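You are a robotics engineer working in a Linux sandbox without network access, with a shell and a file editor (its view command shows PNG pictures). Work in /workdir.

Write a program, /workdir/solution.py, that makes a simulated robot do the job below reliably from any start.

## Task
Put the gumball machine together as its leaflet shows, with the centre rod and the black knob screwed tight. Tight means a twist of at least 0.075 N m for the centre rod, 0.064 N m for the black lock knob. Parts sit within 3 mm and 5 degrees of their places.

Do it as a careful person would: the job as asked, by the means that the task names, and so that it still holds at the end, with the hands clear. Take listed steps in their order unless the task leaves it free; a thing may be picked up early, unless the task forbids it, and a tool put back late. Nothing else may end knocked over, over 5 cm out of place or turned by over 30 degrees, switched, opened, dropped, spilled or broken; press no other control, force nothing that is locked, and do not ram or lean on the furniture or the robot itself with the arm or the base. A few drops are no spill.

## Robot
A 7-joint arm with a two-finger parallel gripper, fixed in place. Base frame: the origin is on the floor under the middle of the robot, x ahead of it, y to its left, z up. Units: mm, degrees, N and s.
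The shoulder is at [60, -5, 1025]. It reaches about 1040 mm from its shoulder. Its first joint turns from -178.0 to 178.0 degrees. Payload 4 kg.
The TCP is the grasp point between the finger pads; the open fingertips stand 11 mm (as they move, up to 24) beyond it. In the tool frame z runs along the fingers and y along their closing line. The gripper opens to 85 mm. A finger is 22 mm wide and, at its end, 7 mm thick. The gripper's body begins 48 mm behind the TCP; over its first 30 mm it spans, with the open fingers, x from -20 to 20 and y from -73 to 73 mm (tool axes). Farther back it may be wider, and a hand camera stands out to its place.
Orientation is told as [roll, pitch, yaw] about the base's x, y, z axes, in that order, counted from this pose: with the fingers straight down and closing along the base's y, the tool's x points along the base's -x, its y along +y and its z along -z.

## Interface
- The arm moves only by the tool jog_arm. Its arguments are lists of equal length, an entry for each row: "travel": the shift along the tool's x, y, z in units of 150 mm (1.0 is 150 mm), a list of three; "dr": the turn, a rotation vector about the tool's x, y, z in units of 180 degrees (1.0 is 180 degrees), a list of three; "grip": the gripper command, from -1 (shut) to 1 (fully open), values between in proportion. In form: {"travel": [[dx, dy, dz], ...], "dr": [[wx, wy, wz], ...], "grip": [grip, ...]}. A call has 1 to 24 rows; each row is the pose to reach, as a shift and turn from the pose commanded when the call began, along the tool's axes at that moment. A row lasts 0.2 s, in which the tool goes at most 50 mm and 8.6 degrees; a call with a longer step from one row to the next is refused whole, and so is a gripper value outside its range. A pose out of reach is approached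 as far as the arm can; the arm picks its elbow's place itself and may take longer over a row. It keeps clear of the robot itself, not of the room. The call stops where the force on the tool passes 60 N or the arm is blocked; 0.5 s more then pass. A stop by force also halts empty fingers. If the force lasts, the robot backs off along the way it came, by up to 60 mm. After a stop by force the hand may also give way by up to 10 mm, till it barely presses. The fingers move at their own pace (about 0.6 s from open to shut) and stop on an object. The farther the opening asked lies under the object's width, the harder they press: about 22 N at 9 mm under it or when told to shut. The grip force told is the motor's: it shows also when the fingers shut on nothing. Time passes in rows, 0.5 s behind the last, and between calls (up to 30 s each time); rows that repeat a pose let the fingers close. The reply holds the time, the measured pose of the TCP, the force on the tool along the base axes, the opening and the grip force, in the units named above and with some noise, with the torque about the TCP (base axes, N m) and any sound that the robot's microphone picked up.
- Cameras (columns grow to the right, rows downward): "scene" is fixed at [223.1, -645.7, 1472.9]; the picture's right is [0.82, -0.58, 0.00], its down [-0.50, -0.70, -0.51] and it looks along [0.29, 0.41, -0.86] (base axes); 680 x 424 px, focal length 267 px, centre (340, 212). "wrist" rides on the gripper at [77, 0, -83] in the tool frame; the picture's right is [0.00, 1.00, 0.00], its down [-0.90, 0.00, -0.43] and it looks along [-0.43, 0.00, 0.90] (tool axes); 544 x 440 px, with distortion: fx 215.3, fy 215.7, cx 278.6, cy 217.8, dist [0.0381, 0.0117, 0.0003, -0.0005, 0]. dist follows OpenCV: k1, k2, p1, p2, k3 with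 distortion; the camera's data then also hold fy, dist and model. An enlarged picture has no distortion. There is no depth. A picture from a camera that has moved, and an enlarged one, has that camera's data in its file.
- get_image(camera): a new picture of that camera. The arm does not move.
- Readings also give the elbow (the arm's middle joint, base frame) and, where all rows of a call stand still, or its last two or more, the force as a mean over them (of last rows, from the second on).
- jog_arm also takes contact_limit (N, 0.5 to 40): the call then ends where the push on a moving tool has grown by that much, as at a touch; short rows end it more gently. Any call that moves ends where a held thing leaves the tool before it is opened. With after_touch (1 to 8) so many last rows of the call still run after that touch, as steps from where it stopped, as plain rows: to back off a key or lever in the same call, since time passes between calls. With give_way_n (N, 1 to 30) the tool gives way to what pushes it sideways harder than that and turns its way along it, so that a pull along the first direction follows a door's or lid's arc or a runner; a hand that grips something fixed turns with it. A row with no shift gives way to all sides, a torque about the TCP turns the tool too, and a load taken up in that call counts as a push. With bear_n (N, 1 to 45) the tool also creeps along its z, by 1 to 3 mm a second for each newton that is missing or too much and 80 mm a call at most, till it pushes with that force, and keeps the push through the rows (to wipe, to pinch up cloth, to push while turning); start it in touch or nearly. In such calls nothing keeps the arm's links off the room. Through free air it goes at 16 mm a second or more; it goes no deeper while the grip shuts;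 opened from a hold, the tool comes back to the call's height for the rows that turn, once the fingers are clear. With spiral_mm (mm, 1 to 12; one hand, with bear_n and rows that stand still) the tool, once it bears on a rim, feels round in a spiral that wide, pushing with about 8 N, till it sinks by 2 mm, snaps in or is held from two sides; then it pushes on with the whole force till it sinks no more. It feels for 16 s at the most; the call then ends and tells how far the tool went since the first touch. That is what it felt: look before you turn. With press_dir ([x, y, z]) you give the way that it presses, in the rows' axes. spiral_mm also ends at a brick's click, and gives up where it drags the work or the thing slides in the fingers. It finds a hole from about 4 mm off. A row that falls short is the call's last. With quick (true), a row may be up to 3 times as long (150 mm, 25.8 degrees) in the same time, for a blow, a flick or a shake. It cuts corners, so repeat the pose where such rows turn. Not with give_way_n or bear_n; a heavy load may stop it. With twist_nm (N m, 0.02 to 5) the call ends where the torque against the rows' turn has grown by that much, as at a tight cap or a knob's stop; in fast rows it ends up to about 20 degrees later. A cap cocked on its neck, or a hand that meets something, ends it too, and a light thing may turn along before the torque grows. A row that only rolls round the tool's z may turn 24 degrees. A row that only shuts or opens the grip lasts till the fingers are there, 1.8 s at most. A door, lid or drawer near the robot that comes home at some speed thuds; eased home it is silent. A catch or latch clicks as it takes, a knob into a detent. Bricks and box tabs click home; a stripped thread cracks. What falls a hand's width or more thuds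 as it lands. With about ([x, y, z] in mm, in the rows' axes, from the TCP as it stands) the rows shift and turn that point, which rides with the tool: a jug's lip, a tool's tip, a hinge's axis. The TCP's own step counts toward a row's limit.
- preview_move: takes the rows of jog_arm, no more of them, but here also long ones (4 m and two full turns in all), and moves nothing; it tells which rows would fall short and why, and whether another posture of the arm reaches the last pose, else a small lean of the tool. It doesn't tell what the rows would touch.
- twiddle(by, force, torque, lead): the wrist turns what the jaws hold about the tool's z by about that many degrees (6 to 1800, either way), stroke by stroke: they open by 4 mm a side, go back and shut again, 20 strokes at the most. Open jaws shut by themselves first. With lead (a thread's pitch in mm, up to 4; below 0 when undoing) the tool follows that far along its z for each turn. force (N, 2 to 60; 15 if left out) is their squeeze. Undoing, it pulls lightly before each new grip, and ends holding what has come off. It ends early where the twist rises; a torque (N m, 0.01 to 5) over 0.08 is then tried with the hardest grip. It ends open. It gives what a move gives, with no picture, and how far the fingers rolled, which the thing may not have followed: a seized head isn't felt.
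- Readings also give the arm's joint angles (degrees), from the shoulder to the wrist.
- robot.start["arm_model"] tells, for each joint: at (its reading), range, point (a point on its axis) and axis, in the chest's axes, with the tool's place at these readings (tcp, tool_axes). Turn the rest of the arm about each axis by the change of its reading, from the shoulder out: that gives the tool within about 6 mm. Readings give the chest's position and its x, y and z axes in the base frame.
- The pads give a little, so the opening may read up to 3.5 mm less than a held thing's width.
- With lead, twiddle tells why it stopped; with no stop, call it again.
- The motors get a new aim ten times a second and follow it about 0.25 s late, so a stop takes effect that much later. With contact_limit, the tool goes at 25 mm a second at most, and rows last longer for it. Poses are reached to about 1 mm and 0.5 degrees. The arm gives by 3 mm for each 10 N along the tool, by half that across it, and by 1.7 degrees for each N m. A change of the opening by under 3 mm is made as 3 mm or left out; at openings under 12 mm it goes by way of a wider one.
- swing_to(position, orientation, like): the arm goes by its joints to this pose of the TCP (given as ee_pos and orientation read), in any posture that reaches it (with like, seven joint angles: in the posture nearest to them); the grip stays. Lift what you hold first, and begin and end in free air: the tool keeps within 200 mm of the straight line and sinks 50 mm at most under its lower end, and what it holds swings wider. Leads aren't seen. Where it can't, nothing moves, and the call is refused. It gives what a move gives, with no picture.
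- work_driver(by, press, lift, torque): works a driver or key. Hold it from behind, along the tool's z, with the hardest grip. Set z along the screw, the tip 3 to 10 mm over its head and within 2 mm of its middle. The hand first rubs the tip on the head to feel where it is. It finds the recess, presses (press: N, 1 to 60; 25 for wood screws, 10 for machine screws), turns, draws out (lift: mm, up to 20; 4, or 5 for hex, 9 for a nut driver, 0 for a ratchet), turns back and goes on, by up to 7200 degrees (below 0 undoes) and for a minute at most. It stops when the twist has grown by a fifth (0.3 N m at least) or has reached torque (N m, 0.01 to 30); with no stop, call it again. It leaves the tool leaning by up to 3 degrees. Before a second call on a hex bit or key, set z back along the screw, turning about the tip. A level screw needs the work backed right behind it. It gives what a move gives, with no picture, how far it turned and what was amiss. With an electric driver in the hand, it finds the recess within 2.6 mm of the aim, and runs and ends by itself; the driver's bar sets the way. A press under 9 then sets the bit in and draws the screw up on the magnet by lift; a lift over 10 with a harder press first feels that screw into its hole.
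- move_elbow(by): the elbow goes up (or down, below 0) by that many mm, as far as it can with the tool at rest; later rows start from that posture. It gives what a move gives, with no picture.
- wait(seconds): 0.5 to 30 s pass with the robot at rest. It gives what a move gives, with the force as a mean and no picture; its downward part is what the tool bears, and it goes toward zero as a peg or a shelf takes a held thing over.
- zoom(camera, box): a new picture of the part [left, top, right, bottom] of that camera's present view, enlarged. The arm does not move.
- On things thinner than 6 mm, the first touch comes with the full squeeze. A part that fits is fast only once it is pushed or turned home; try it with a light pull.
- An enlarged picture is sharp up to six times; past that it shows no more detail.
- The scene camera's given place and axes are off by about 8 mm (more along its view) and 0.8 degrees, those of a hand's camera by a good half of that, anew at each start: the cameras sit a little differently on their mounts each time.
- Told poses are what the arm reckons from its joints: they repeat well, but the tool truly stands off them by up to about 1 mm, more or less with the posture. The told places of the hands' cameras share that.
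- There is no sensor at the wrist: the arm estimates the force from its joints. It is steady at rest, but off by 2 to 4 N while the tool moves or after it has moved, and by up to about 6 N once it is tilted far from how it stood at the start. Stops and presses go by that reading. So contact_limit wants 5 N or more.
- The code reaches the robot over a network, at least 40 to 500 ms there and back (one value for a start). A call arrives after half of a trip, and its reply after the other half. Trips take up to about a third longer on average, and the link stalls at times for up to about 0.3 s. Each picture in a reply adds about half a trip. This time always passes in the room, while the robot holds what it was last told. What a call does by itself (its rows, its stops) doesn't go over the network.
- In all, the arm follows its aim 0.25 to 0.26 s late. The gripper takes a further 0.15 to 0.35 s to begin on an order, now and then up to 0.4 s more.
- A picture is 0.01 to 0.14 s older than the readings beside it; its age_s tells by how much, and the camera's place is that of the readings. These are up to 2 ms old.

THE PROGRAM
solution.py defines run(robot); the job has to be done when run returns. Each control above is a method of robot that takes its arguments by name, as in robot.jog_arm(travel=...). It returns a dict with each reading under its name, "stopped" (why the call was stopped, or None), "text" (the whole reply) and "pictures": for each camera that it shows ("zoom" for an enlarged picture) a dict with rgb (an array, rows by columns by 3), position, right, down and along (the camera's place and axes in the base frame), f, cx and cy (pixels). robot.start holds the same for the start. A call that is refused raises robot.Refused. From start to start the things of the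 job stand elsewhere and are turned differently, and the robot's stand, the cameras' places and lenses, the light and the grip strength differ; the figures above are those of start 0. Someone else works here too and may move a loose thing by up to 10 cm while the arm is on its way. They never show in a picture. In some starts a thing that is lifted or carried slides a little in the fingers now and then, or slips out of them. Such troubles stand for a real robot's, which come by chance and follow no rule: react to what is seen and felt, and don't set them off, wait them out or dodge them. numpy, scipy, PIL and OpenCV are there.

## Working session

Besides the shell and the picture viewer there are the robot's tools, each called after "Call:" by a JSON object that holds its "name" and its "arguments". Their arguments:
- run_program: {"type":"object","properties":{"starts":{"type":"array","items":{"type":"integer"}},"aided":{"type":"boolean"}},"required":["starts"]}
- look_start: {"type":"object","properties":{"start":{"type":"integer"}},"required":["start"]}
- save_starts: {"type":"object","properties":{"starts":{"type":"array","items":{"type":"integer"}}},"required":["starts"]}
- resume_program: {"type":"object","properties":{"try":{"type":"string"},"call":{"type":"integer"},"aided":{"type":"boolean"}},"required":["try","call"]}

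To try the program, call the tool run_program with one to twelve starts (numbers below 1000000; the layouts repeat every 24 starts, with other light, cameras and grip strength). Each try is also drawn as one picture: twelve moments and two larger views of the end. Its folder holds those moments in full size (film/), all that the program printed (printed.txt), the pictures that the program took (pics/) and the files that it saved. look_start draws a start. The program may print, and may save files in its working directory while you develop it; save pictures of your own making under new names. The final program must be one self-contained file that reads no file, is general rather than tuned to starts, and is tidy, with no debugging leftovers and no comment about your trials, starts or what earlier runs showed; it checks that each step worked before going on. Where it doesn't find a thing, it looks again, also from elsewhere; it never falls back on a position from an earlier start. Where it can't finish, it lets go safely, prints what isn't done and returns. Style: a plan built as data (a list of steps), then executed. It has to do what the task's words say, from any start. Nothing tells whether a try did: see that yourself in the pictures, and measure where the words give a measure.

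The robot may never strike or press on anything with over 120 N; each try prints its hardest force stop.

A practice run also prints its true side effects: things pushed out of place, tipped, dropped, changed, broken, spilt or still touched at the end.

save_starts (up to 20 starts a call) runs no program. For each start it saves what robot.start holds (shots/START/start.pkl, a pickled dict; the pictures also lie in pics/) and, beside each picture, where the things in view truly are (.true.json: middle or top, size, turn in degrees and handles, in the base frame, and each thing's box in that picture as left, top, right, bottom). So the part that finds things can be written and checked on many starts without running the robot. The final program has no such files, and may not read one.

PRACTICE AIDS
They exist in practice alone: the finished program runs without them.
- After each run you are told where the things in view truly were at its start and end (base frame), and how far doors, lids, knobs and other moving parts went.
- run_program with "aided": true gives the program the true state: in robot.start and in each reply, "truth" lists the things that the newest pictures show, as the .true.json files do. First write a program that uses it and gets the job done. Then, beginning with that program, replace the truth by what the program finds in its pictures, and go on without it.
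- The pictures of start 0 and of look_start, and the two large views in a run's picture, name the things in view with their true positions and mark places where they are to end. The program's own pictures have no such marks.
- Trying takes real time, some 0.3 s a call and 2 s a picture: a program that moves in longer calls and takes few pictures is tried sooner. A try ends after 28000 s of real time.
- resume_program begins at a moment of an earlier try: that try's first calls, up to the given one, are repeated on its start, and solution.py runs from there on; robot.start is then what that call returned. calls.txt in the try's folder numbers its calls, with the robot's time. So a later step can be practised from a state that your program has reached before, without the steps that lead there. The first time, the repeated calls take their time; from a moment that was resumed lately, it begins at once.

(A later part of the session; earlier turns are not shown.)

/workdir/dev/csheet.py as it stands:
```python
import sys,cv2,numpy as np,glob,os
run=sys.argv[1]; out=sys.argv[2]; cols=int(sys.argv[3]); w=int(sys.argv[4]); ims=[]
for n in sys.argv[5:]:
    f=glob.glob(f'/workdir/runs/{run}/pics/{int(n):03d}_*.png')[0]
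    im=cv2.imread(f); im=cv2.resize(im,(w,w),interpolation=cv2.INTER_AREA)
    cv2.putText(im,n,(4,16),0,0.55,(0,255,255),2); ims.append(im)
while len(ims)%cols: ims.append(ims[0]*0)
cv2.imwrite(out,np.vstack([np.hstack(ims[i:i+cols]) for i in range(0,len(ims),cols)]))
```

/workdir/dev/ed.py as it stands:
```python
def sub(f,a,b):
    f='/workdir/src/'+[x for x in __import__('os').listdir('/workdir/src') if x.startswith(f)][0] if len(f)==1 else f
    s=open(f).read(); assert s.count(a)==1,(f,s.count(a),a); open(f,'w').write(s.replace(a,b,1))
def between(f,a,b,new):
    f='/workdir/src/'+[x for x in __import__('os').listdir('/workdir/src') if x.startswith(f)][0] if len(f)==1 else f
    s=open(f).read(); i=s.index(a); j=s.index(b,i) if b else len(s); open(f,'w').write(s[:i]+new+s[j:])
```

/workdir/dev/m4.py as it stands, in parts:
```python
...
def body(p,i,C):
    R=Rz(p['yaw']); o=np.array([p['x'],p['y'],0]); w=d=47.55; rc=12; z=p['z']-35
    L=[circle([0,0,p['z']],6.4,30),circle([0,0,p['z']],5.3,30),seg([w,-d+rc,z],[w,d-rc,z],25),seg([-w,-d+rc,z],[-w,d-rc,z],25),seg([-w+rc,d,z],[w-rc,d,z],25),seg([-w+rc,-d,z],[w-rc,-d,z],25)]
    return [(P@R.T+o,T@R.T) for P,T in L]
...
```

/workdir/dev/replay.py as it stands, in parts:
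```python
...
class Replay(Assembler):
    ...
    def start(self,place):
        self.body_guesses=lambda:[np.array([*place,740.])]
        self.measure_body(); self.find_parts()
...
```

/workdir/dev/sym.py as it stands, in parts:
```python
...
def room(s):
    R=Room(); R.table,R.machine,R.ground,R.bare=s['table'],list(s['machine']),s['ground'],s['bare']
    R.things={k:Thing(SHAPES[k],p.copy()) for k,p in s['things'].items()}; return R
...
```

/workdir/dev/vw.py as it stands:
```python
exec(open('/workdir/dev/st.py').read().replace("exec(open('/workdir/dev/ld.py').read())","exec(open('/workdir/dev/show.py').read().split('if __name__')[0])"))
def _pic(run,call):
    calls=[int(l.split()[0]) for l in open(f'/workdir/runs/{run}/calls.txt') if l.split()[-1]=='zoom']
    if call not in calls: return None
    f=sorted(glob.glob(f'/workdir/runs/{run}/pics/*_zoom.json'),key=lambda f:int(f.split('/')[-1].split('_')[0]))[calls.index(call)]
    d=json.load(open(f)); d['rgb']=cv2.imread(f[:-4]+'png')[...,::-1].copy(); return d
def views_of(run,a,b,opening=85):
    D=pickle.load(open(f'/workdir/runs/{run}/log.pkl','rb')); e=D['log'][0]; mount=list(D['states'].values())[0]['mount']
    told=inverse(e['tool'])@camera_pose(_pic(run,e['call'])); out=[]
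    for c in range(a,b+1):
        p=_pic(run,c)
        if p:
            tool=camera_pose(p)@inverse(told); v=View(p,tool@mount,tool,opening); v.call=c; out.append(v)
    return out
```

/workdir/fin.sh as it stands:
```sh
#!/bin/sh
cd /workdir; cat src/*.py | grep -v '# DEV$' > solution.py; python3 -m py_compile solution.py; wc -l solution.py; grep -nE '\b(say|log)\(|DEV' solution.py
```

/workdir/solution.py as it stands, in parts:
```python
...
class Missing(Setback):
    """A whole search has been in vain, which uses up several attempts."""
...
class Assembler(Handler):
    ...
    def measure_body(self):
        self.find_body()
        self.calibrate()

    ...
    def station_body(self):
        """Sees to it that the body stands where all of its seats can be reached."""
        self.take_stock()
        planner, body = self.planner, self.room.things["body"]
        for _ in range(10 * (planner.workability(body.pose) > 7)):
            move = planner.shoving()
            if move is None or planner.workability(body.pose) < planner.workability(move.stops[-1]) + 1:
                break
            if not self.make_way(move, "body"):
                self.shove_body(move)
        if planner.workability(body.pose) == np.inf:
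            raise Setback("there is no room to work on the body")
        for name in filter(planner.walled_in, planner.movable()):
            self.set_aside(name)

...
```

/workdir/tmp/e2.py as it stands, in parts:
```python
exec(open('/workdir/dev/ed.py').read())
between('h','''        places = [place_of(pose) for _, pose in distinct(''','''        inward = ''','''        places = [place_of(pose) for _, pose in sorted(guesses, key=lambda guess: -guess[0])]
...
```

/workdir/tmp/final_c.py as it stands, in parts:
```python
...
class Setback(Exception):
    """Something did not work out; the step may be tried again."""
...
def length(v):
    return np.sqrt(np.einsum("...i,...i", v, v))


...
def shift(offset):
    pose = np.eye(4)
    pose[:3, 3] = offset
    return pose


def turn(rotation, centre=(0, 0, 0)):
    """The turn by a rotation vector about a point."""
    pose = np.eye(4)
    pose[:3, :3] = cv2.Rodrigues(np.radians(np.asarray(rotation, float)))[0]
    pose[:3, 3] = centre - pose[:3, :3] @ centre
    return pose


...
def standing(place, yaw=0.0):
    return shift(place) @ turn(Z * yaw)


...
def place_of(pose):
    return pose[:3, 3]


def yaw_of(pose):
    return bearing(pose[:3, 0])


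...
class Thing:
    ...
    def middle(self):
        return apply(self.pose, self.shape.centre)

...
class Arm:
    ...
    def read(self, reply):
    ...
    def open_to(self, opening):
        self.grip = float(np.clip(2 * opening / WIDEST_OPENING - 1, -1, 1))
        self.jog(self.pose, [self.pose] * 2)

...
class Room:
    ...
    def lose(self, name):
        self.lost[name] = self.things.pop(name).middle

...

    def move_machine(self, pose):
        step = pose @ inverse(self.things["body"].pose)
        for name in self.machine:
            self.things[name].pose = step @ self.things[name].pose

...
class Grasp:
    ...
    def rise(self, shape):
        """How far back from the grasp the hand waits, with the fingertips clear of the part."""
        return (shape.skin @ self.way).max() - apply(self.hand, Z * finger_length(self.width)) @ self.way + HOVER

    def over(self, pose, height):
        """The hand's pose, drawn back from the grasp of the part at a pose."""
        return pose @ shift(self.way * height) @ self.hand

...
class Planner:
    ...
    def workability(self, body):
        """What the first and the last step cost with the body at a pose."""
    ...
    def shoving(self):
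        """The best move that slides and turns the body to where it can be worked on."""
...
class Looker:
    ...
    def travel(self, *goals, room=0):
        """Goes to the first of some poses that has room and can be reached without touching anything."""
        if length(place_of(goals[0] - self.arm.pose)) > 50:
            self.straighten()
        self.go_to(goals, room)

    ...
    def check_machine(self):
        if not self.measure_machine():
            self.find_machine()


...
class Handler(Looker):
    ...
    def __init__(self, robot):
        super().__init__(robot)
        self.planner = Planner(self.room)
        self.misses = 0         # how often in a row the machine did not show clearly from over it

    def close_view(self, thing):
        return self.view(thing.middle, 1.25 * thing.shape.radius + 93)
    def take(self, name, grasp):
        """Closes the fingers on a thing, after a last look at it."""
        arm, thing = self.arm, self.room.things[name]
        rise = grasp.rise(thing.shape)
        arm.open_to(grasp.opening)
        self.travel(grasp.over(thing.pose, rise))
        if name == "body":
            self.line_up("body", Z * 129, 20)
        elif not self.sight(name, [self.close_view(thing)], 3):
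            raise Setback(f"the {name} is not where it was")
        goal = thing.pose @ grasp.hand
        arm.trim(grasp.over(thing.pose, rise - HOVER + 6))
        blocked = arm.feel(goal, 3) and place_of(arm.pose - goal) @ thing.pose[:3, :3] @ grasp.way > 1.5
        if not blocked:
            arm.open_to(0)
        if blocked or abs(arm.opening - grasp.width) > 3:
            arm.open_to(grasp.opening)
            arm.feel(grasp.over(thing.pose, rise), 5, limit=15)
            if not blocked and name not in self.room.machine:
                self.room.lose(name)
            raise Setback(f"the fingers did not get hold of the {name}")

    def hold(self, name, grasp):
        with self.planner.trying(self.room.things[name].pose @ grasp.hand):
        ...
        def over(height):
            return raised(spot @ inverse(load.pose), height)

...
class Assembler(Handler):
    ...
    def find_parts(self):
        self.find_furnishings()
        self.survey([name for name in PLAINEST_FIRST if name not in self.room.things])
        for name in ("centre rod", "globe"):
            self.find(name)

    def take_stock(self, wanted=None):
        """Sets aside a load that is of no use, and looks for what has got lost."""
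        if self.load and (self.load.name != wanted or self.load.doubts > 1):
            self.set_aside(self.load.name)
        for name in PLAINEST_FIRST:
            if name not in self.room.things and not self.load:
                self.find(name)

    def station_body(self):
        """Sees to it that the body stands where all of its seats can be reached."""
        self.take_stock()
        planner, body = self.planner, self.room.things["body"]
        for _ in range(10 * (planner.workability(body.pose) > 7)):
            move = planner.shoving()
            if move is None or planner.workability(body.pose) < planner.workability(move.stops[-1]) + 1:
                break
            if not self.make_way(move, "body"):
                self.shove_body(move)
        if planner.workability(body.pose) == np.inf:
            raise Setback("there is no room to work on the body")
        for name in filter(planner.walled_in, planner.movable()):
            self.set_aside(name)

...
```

View /workdir/tmp/b.png

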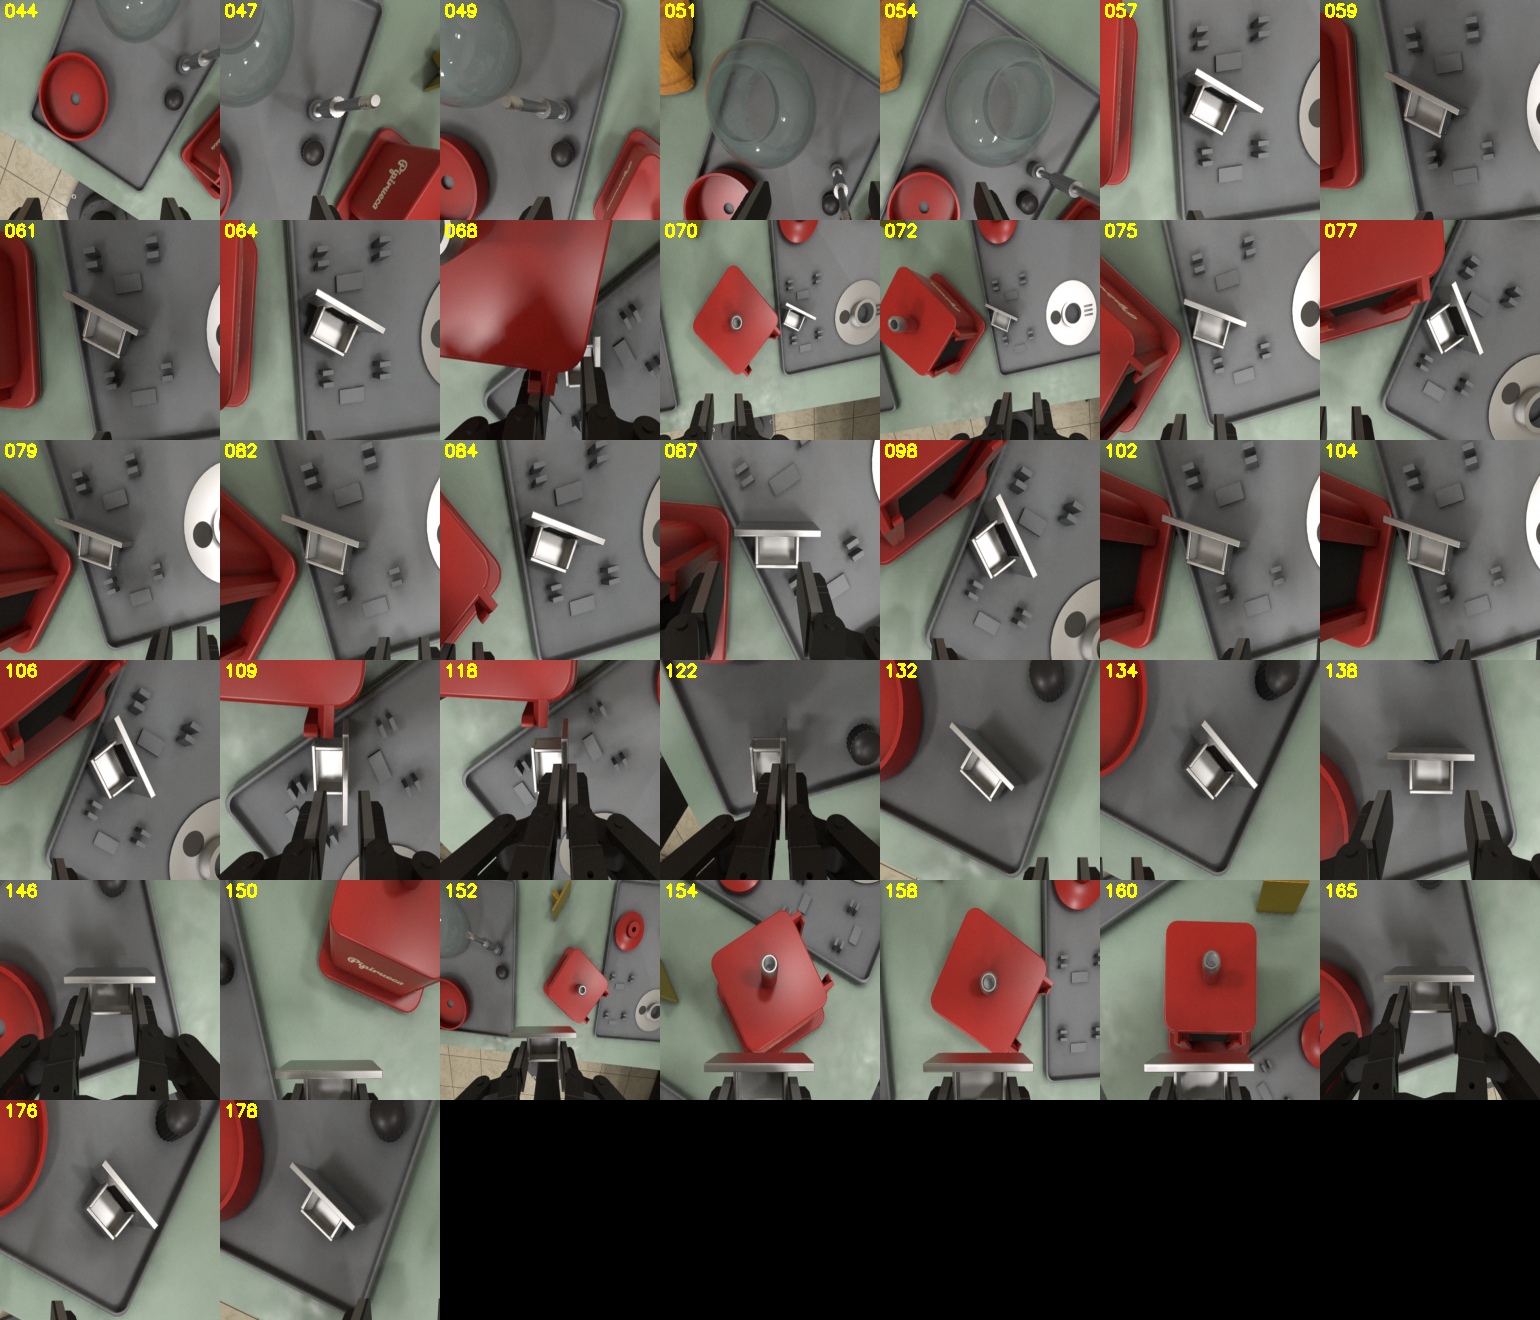

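```bash
cd /workdir; cat > tmp/e3.py <<'E'
exec(open('/workdir/dev/ed.py').read())
sub('i','''did not show clearly from over it
''','''did not show clearly from over it
        self.hindered = False   # whether taking hold of something beside the machine has failed
''')
sub('i','''        rise = grasp.rise(thing.shape)
        arm.open_to(grasp.opening)
        self.travel(grasp.over(thing.pose, rise))
''','''        rise = grasp.rise(thing.shape)
        arm.open_to(grasp.opening)
        self.travel(grasp.over(thing.pose, rise))
        self.hindered = self.room.beside_machine(thing.pose)
''')
sub('i','''            raise Setback(f"the fingers did not get hold of the {name}")
''','''            raise Setback(f"the fingers did not get hold of the {name}")
        self.hindered = False
''')
sub('e','''    def move_machine(self, pose):''','''    def beside_machine(self, pose):
        return 55 < length((pose - self.things["body"].pose)[:2, 3]) < 220

    def move_machine(self, pose):''')
sub('j','''        """Sets aside a load that is of no use, and looks for what has got lost."""
''','''        """Checks a machine that may be in the way, sets aside a load of no use, and looks for what has got lost."""
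        if self.hindered:
            self.hindered = False
            self.check_machine()
''')
sub('j','''        if planner.workability(body.pose) == np.inf:
            raise''','''        if planner.workability(body.pose) == np.inf:
            self.find_parts_anew()
            raise''')
sub('j','''    def take_stock(self''','''    def find_parts_anew(self):
        """Finds the trays and the loose parts again, in case they have been pushed."""
        for name in set(self.room.things) - {*self.room.machine, "leaflet"}:
            self.room.lose(name)
        self.find_parts()

    def take_stock(self''')
E
python tmp/e3.py; ./fin.sh; awk 'length>120' solution.py; python -c "import solution"; diff tmp/final_c.py solution.py; cat > tmp/t9.py <<'E'
exec(open('/workdir/dev/replay.py').read())
R=Replay('049_start119'); R.queue.pop(0); R.hindered=False; R.start((579,51)); room=R.room; P=R.planner
for k,v in room.things.items(): print(k, np.round(v.middle,1), round(yaw_of(v.pose),1))
b=room.things['body']; b.pose=standing(np.array([584.6,-14.5,room.table]),-32.)
room.things['chute'].pose=standing(np.array([509,215,744.]),-107.)
t=time.time(); m=P.shoving(); print('stale',P.workability(b.pose),m and m.cost,time.time()-t)
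step=shift((17,-44,0))@turn(Z*3.3,np.array([535,-212,0.]))
for k,v in room.things.items():
    if v.middle[1]<-90 and k!='leaflet': v.pose=step@v.pose
t=time.time(); m=P.shoving(); print('fresh',P.workability(b.pose),m and (m.cost,place_of(m.stops[-1]),yaw_of(m.stops[-1])),time.time()-t)
E
OMP_NUM_THREADS=1 timeout 100 python tmp/t9.py
```

```text
2308 solution.py
1075a1076,1078
>     def beside_machine(self, pose):
>         return 55 < length((pose - self.things["body"].pose)[:2, 3]) < 220
> 
1897a1901
>         self.hindered = False   # whether taking hold of something beside the machine has failed
1907a1912
>         self.hindered = self.room.beside_machine(thing.pose)
1922a1928
>         self.hindered = False
2104a2111,2116
>     def find_parts_anew(self):
>         """Finds the trays and the loose parts again, in case they have been pushed."""
>         for name in set(self.room.things) - {*self.room.machine, "leaflet"}:
>             self.room.lose(name)
>         self.find_parts()
> 
2106c2118,2121
<         """Sets aside a load that is of no use, and looks for what has got lost."""
---
>         """Checks a machine that may be in the way, sets aside a load of no use, and looks for what has got lost."""
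>         if self.hindered:
>             self.hindered = False
>             self.check_machine()
2123a2139
>             self.find_parts_anew()
```

```bash
cd /workdir; sed -i "s/^t=time.time(); m=P.shoving(); print('stale'.*$//" tmp/t9.py; OMP_NUM_THREADS=1 timeout 75 python -u tmp/t9.py
```

```text
calibrated 0.461011762536431 [71.12 66.02 64.51 60.85 63.46 59.67]
body [579.2  52.  802.8] -102.3
first tray [ 616.2 -164.8  745. ] 88.8
second tray [600.3 266.7 745. ] 90.0
leaflet [969.3  -0.5 869.3] -90.5
hopper [506.6 326.1 755.1] 0.0
lid [693.1 -98.5 755.8] -0.0
dosing wheel [ 713.3 -227.1  754. ] 6.6
brush plate [ 535.7 -211.5  750.7] -91.0
coin mechanism [739.2  52.6 765.3] 147.4
globe [662.3 305.5 795.4] 0.0
chute [553.6 -74.7 759.7] -121.5
knob [591.6 178.9 751.6] -0.0
centre rod [635.3 190.7 810.2] -0.0
```

```bash
cd /workdir; grep -n -A4 "^class Missing" src/*.py; python - <<'E'
exec(open('/workdir/dev/ed.py').read())
sub('j','raise Setback("there is no room to work on the body")','raise Missing("no room was found to work on the body")')
E
./fin.sh; awk 'length>120' solution.py; python -c "import solution"; cp solution.py tmp/final_d.py
```

```text
src/a_frames.py:25:class Missing(Setback):
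src/a_frames.py-26-    """A whole search has been in vain, which uses up several attempts."""
src/a_frames.py-27-    attempts = 5
src/a_frames.py-28-
src/a_frames.py-29-
2308 solution.py
```

Call:
{"name": "run_program", "arguments": {"starts": [143,167,146,133]}}

```text
start 143: the program ran to its end; ended at 941 s after 408 calls; force stops 0; side effects: none; picture: runs/050_start143/film.png
truly, at the start (base frame, mm): red machine body middle [579.0, 51.0, 804.0], turned -102.0 degrees; gumball chute middle [553.0, -75.0, 761.0], turned -122.0 degrees; coin mechanism middle [737.0, 50.0, 762.0], turned 147.0 degrees; red hopper middle [506.0, 325.0, 756.0], turned -18.0 degrees; white dosing wheel middle [713.0, -228.0, 755.0], turned 6.0 degrees; silver brush plate middle [535.0, -212.0, 751.0], turned -91.0 degrees; clear globe middle [662.0, 305.0, 796.0], turned -90.0 degrees; red globe lid middle [693.0, -99.0, 757.0], turned -91.0 degrees; centre rod middle [635.0, 190.0, 812.0], turned -90.0 degrees; black lock knob middle [591.0, 178.0, 753.0], turned 92.0 degrees; grey parts tray middle [616.0, -166.0, 748.0], turned -91.0 degrees
truly, at the end (base frame, mm): red machine body middle [579.0, 51.0, 804.0], turned -102.0 degrees; gumball chute middle [521.0, 63.0, 769.0], turned -102.0 degrees; coin mechanism middle [521.0, 65.0, 810.0], turned -102.0 degrees; red hopper middle [582.0, 51.0, 847.0], turned -61.0 degrees; white dosing wheel middle [582.0, 50.0, 850.0], turned 18.0 degrees; silver brush plate middle [582.0, 51.0, 856.0], turned -103.0 degrees; clear globe middle [582.0, 51.0, 903.0], turned -117.0 degrees; red globe lid middle [582.0, 51.0, 962.0], turned -73.0 degrees; centre rod middle [582.0, 51.0, 923.0], turned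 -103.0 degrees; black lock knob middle [582.0, 51.0, 986.0], turned -24.0 degrees; grey parts tray middle [616.0, -166.0, 748.0], turned -91.0 degrees
The machine is put together.

start 167: the program ran to its end; ended at 973 s after 437 calls; force stops 0; side effects: none; picture: runs/050_start167/film.png
truly, at the start (base frame, mm): red machine body middle [579.0, 51.0, 804.0], turned -102.0 degrees; gumball chute middle [553.0, -76.0, 761.0], turned -122.0 degrees; coin mechanism middle [737.0, 50.0, 762.0], turned 147.0 degrees; red hopper middle [506.0, 325.0, 756.0], turned -18.0 degrees; white dosing wheel middle [713.0, -228.0, 755.0], turned 6.0 degrees; silver brush plate middle [535.0, -212.0, 751.0], turned -91.0 degrees; clear globe middle [662.0, 305.0, 796.0], turned -90.0 degrees; red globe lid middle [692.0, -100.0, 757.0], turned -91.0 degrees; centre rod middle [635.0, 190.0, 812.0], turned -90.0 degrees; black lock knob middle [591.0, 178.0, 753.0], turned 92.0 degrees; grey parts tray middle [616.0, -166.0, 748.0], turned -91.0 degrees
truly, at the end (base frame, mm): red machine body middle [579.0, 51.0, 804.0], turned -102.0 degrees; gumball chute middle [521.0, 64.0, 769.0], turned -102.0 degrees; coin mechanism middle [521.0, 64.0, 810.0], turned -102.0 degrees; red hopper middle [582.0, 50.0, 847.0], turned -61.0 degrees; white dosing wheel middle [582.0, 51.0, 850.0], turned 18.0 degrees; silver brush plate middle [582.0, 51.0, 856.0], turned -102.0 degrees; clear globe middle [582.0, 50.0, 903.0], turned -118.0 degrees; red globe lid middle [582.0, 50.0, 962.0], turned -73.0 degrees; centre rod middle [582.0, 50.0, 923.0], turned -102.0 degrees; black lock knob middle [582.0, 50.0, 986.0], turned 37.0 degrees; grey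 parts tray middle [616.0, -166.0, 748.0], turned -91.0 degrees
The machine is put together.

start 146: the program ran to its end; ended at 888 s after 348 calls; force stops 0; side effects: none; picture: runs/050_start146/film.png
truly, at the start (base frame, mm): red machine body middle [376.0, -442.0, 804.0], turned -139.0 degrees; gumball chute middle [211.0, -476.0, 761.0], turned -137.0 degrees; coin mechanism middle [270.0, -538.0, 767.0], turned -137.0 degrees; red hopper middle [482.0, -206.0, 756.0], turned -133.0 degrees; white dosing wheel middle [235.0, -676.0, 755.0], turned -137.0 degrees; silver brush plate middle [149.0, -578.0, 751.0], turned -137.0 degrees; clear globe middle [611.0, -329.0, 796.0], turned -137.0 degrees; red globe lid middle [327.0, -584.0, 757.0], turned -34.0 degrees; centre rod middle [494.0, -374.0, 812.0], turned -133.0 degrees; black lock knob middle [369.0, -275.0, 753.0], turned 29.0 degrees
truly, at the end (base frame, mm): red machine body middle [376.0, -442.0, 804.0], turned -139.0 degrees; gumball chute middle [336.0, -398.0, 769.0], turned -139.0 degrees; coin mechanism middle [336.0, -397.0, 810.0], turned -139.0 degrees; red hopper middle [378.0, -445.0, 847.0], turned -169.0 degrees; white dosing wheel middle [378.0, -445.0, 850.0], turned -138.0 degrees; silver brush plate middle [378.0, -445.0, 856.0], turned -139.0 degrees; clear globe middle [378.0, -445.0, 903.0], turned -157.0 degrees; red globe lid middle [377.0, -445.0, 962.0], turned -23.0 degrees; centre rod middle [378.0, -445.0, 923.0], turned -137.0 degrees; black lock knob middle [378.0, -445.0, 986.0], turned -64.0 degrees; grey parts tray middle [520.0, -295.0, 749.0], turned -133.0 degrees
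The machine is put together.

start 133: the program ran to its end; ended at 950 s after 360 calls; force stops 0; side effects: none; picture: runs/050_start133/film.png
truly, at the start (base frame, mm): red machine body middle [314.0, -525.0, 804.0], turned -141.0 degrees; gumball chute middle [237.0, -388.0, 757.0], turned 136.0 degrees; coin mechanism middle [160.0, -580.0, 767.0], turned -135.0 degrees; red hopper middle [403.0, -249.0, 756.0], turned -135.0 degrees; white dosing wheel middle [114.0, -720.0, 755.0], turned -53.0 degrees; silver brush plate middle [40.0, -624.0, 751.0], turned -135.0 degrees; clear globe middle [494.0, -364.0, 796.0], turned -143.0 degrees; red globe lid middle [277.0, -672.0, 758.0], turned 60.0 degrees; centre rod middle [410.0, -418.0, 812.0], turned -135.0 degrees; black lock knob middle [288.0, -298.0, 753.0], turned -72.0 degrees; grey parts tray middle [131.0, -647.0, 748.0], turned -135.0 degrees
truly, at the end (base frame, mm): red machine body middle [314.0, -525.0, 804.0], turned -141.0 degrees; gumball chute middle [276.0, -478.0, 769.0], turned -141.0 degrees; coin mechanism middle [276.0, -478.0, 810.0], turned -141.0 degrees; red hopper middle [316.0, -527.0, 847.0], turned -156.0 degrees; white dosing wheel middle [316.0, -528.0, 850.0], turned -21.0 degrees; silver brush plate middle [316.0, -527.0, 856.0], turned -142.0 degrees; clear globe middle [316.0, -527.0, 903.0], turned 180.0 degrees; red globe lid middle [315.0, -527.0, 962.0], turned 68.0 degrees; black lock knob middle [316.0, -527.0, 986.0], turned -91.0 degrees; grey parts tray middle [438.0, -340.0, 749.0], turned -135.0 degrees
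truly, parts that move: drawer lock key turns from 0 (shut) to 90 (open) degrees: 0 at the start, 0 to 0 on the way, 0 at the end
The machine is put together.
```

```bash
cd /workdir; cmp solution.py tmp/final_d.py && cmp solution.py runs/050_start133/solution.py && echo same; cat > tmp/t10.py <<'E'
exec(open('/workdir/dev/replay.py').read())
R=Replay('049_start119'); R.queue.pop(0); R.hindered=False
R.body_guesses=lambda:[np.array([579,51,740.])]; R.measure_body(); q=list(R.queue); R.find_parts(); n=len(R.room.things)
R.queue=q; R.find_parts_anew(); print('anew',n,len(R.room.things))
R.queue=[154,158,160,152,154,158,160]; R.hindered=True; R.take_stock(); b=R.room.things['body']; print('body',b.middle,yaw_of(b.pose),R.hindered)
E
OMP_NUM_THREADS=1 timeout 130 python -u tmp/t10.py 2>&1 | tail; grep -n "open(\|DEV\|pickle" solution.py | head
```

```text
same
calibrated 0.461011762536431 [71.12 66.02 64.51 60.85 63.46 59.67]
anew 13 13
fronts [8.87 6.08 4.91 6.58]
fronts [60.7  53.09 51.82 47.61]
body [583.   -11.12 802.78] -31.623258570990842 False
1494:    def stays_open(self, name, take):
1502:        return bool(takes) and not any(self.stays_open(name, take) for take in takes)
1529:                        take.grasp.seats and take.cost < limit and self.stays_open(name, take)
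```

View /workdir/runs/049_start134/film.png

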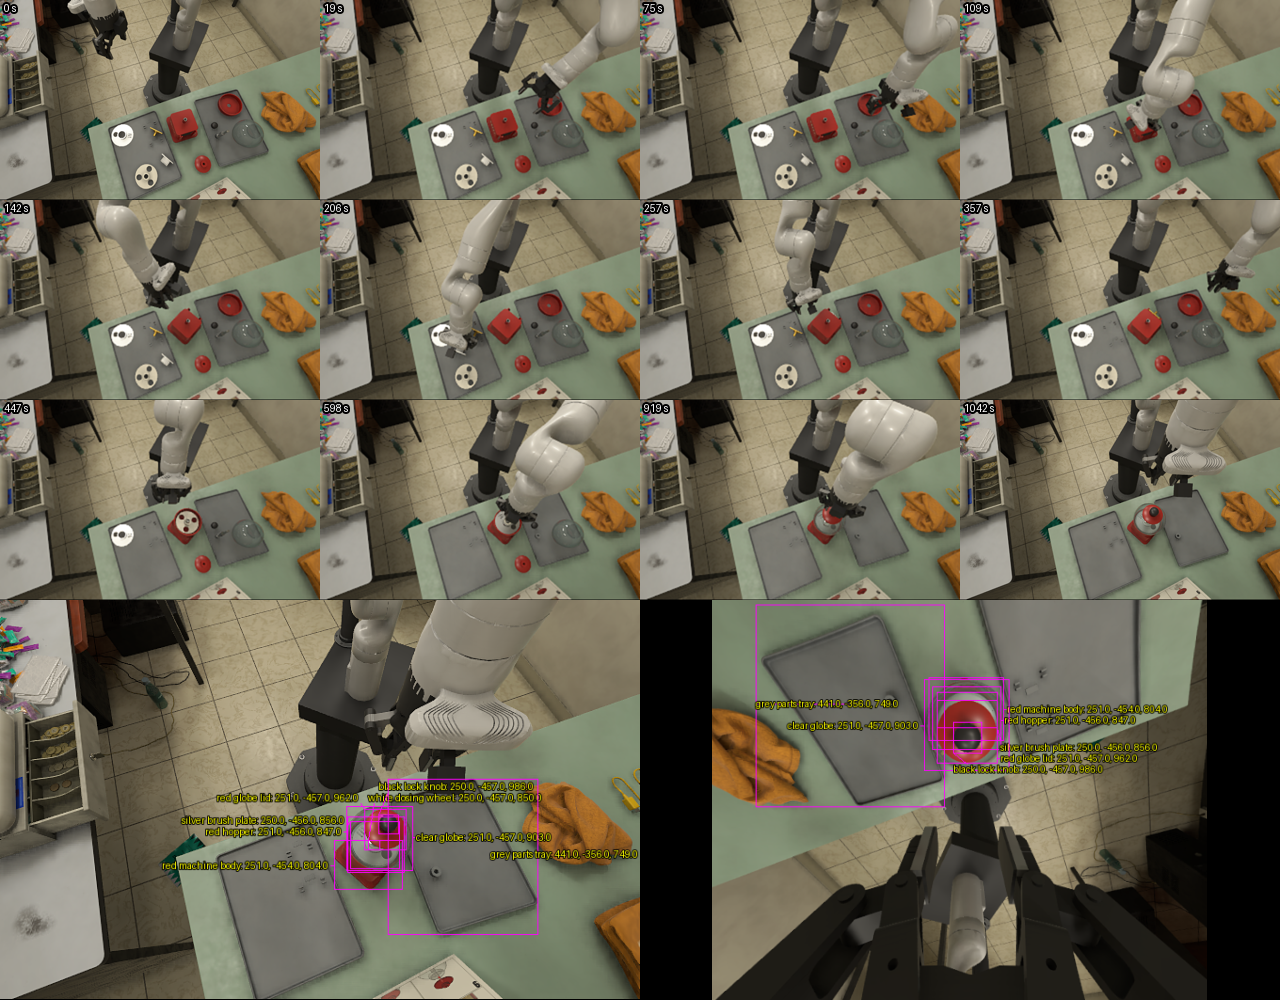

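```bash
cd /workdir; python - <<'E'
import glob,subprocess
z=[float(l.split()[1]) for l in open('/workdir/runs/049_start134/calls.txt') if l.split()[-1]=='zoom']
n=sorted(int(f.split('/')[-1].split('_')[0]) for f in glob.glob('/workdir/runs/049_start134/pics/*_zoom.png'))
sel=[str(k) for k,t in zip(n,z) if 325<t<410][:8]
subprocess.run(['python','dev/csheet.py','049_start134','tmp/b.png','4','330',*sel])
E
```

```text
(no output)
```

View /workdir/tmp/b.png

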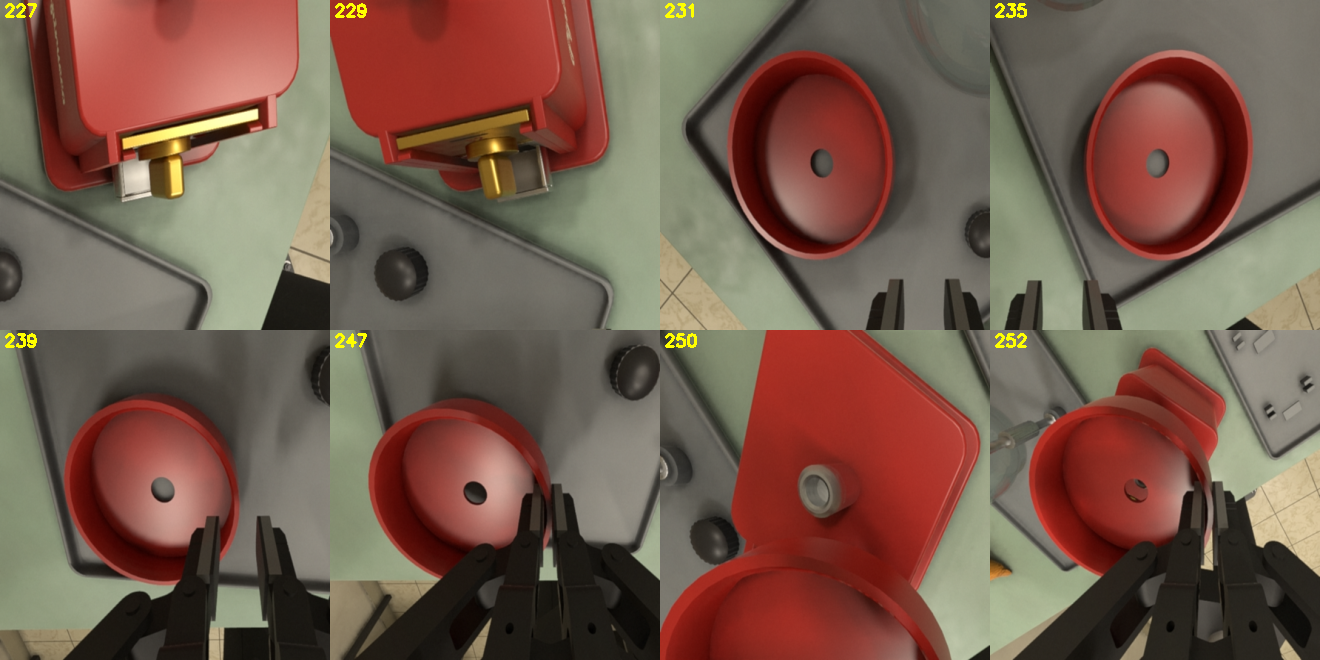

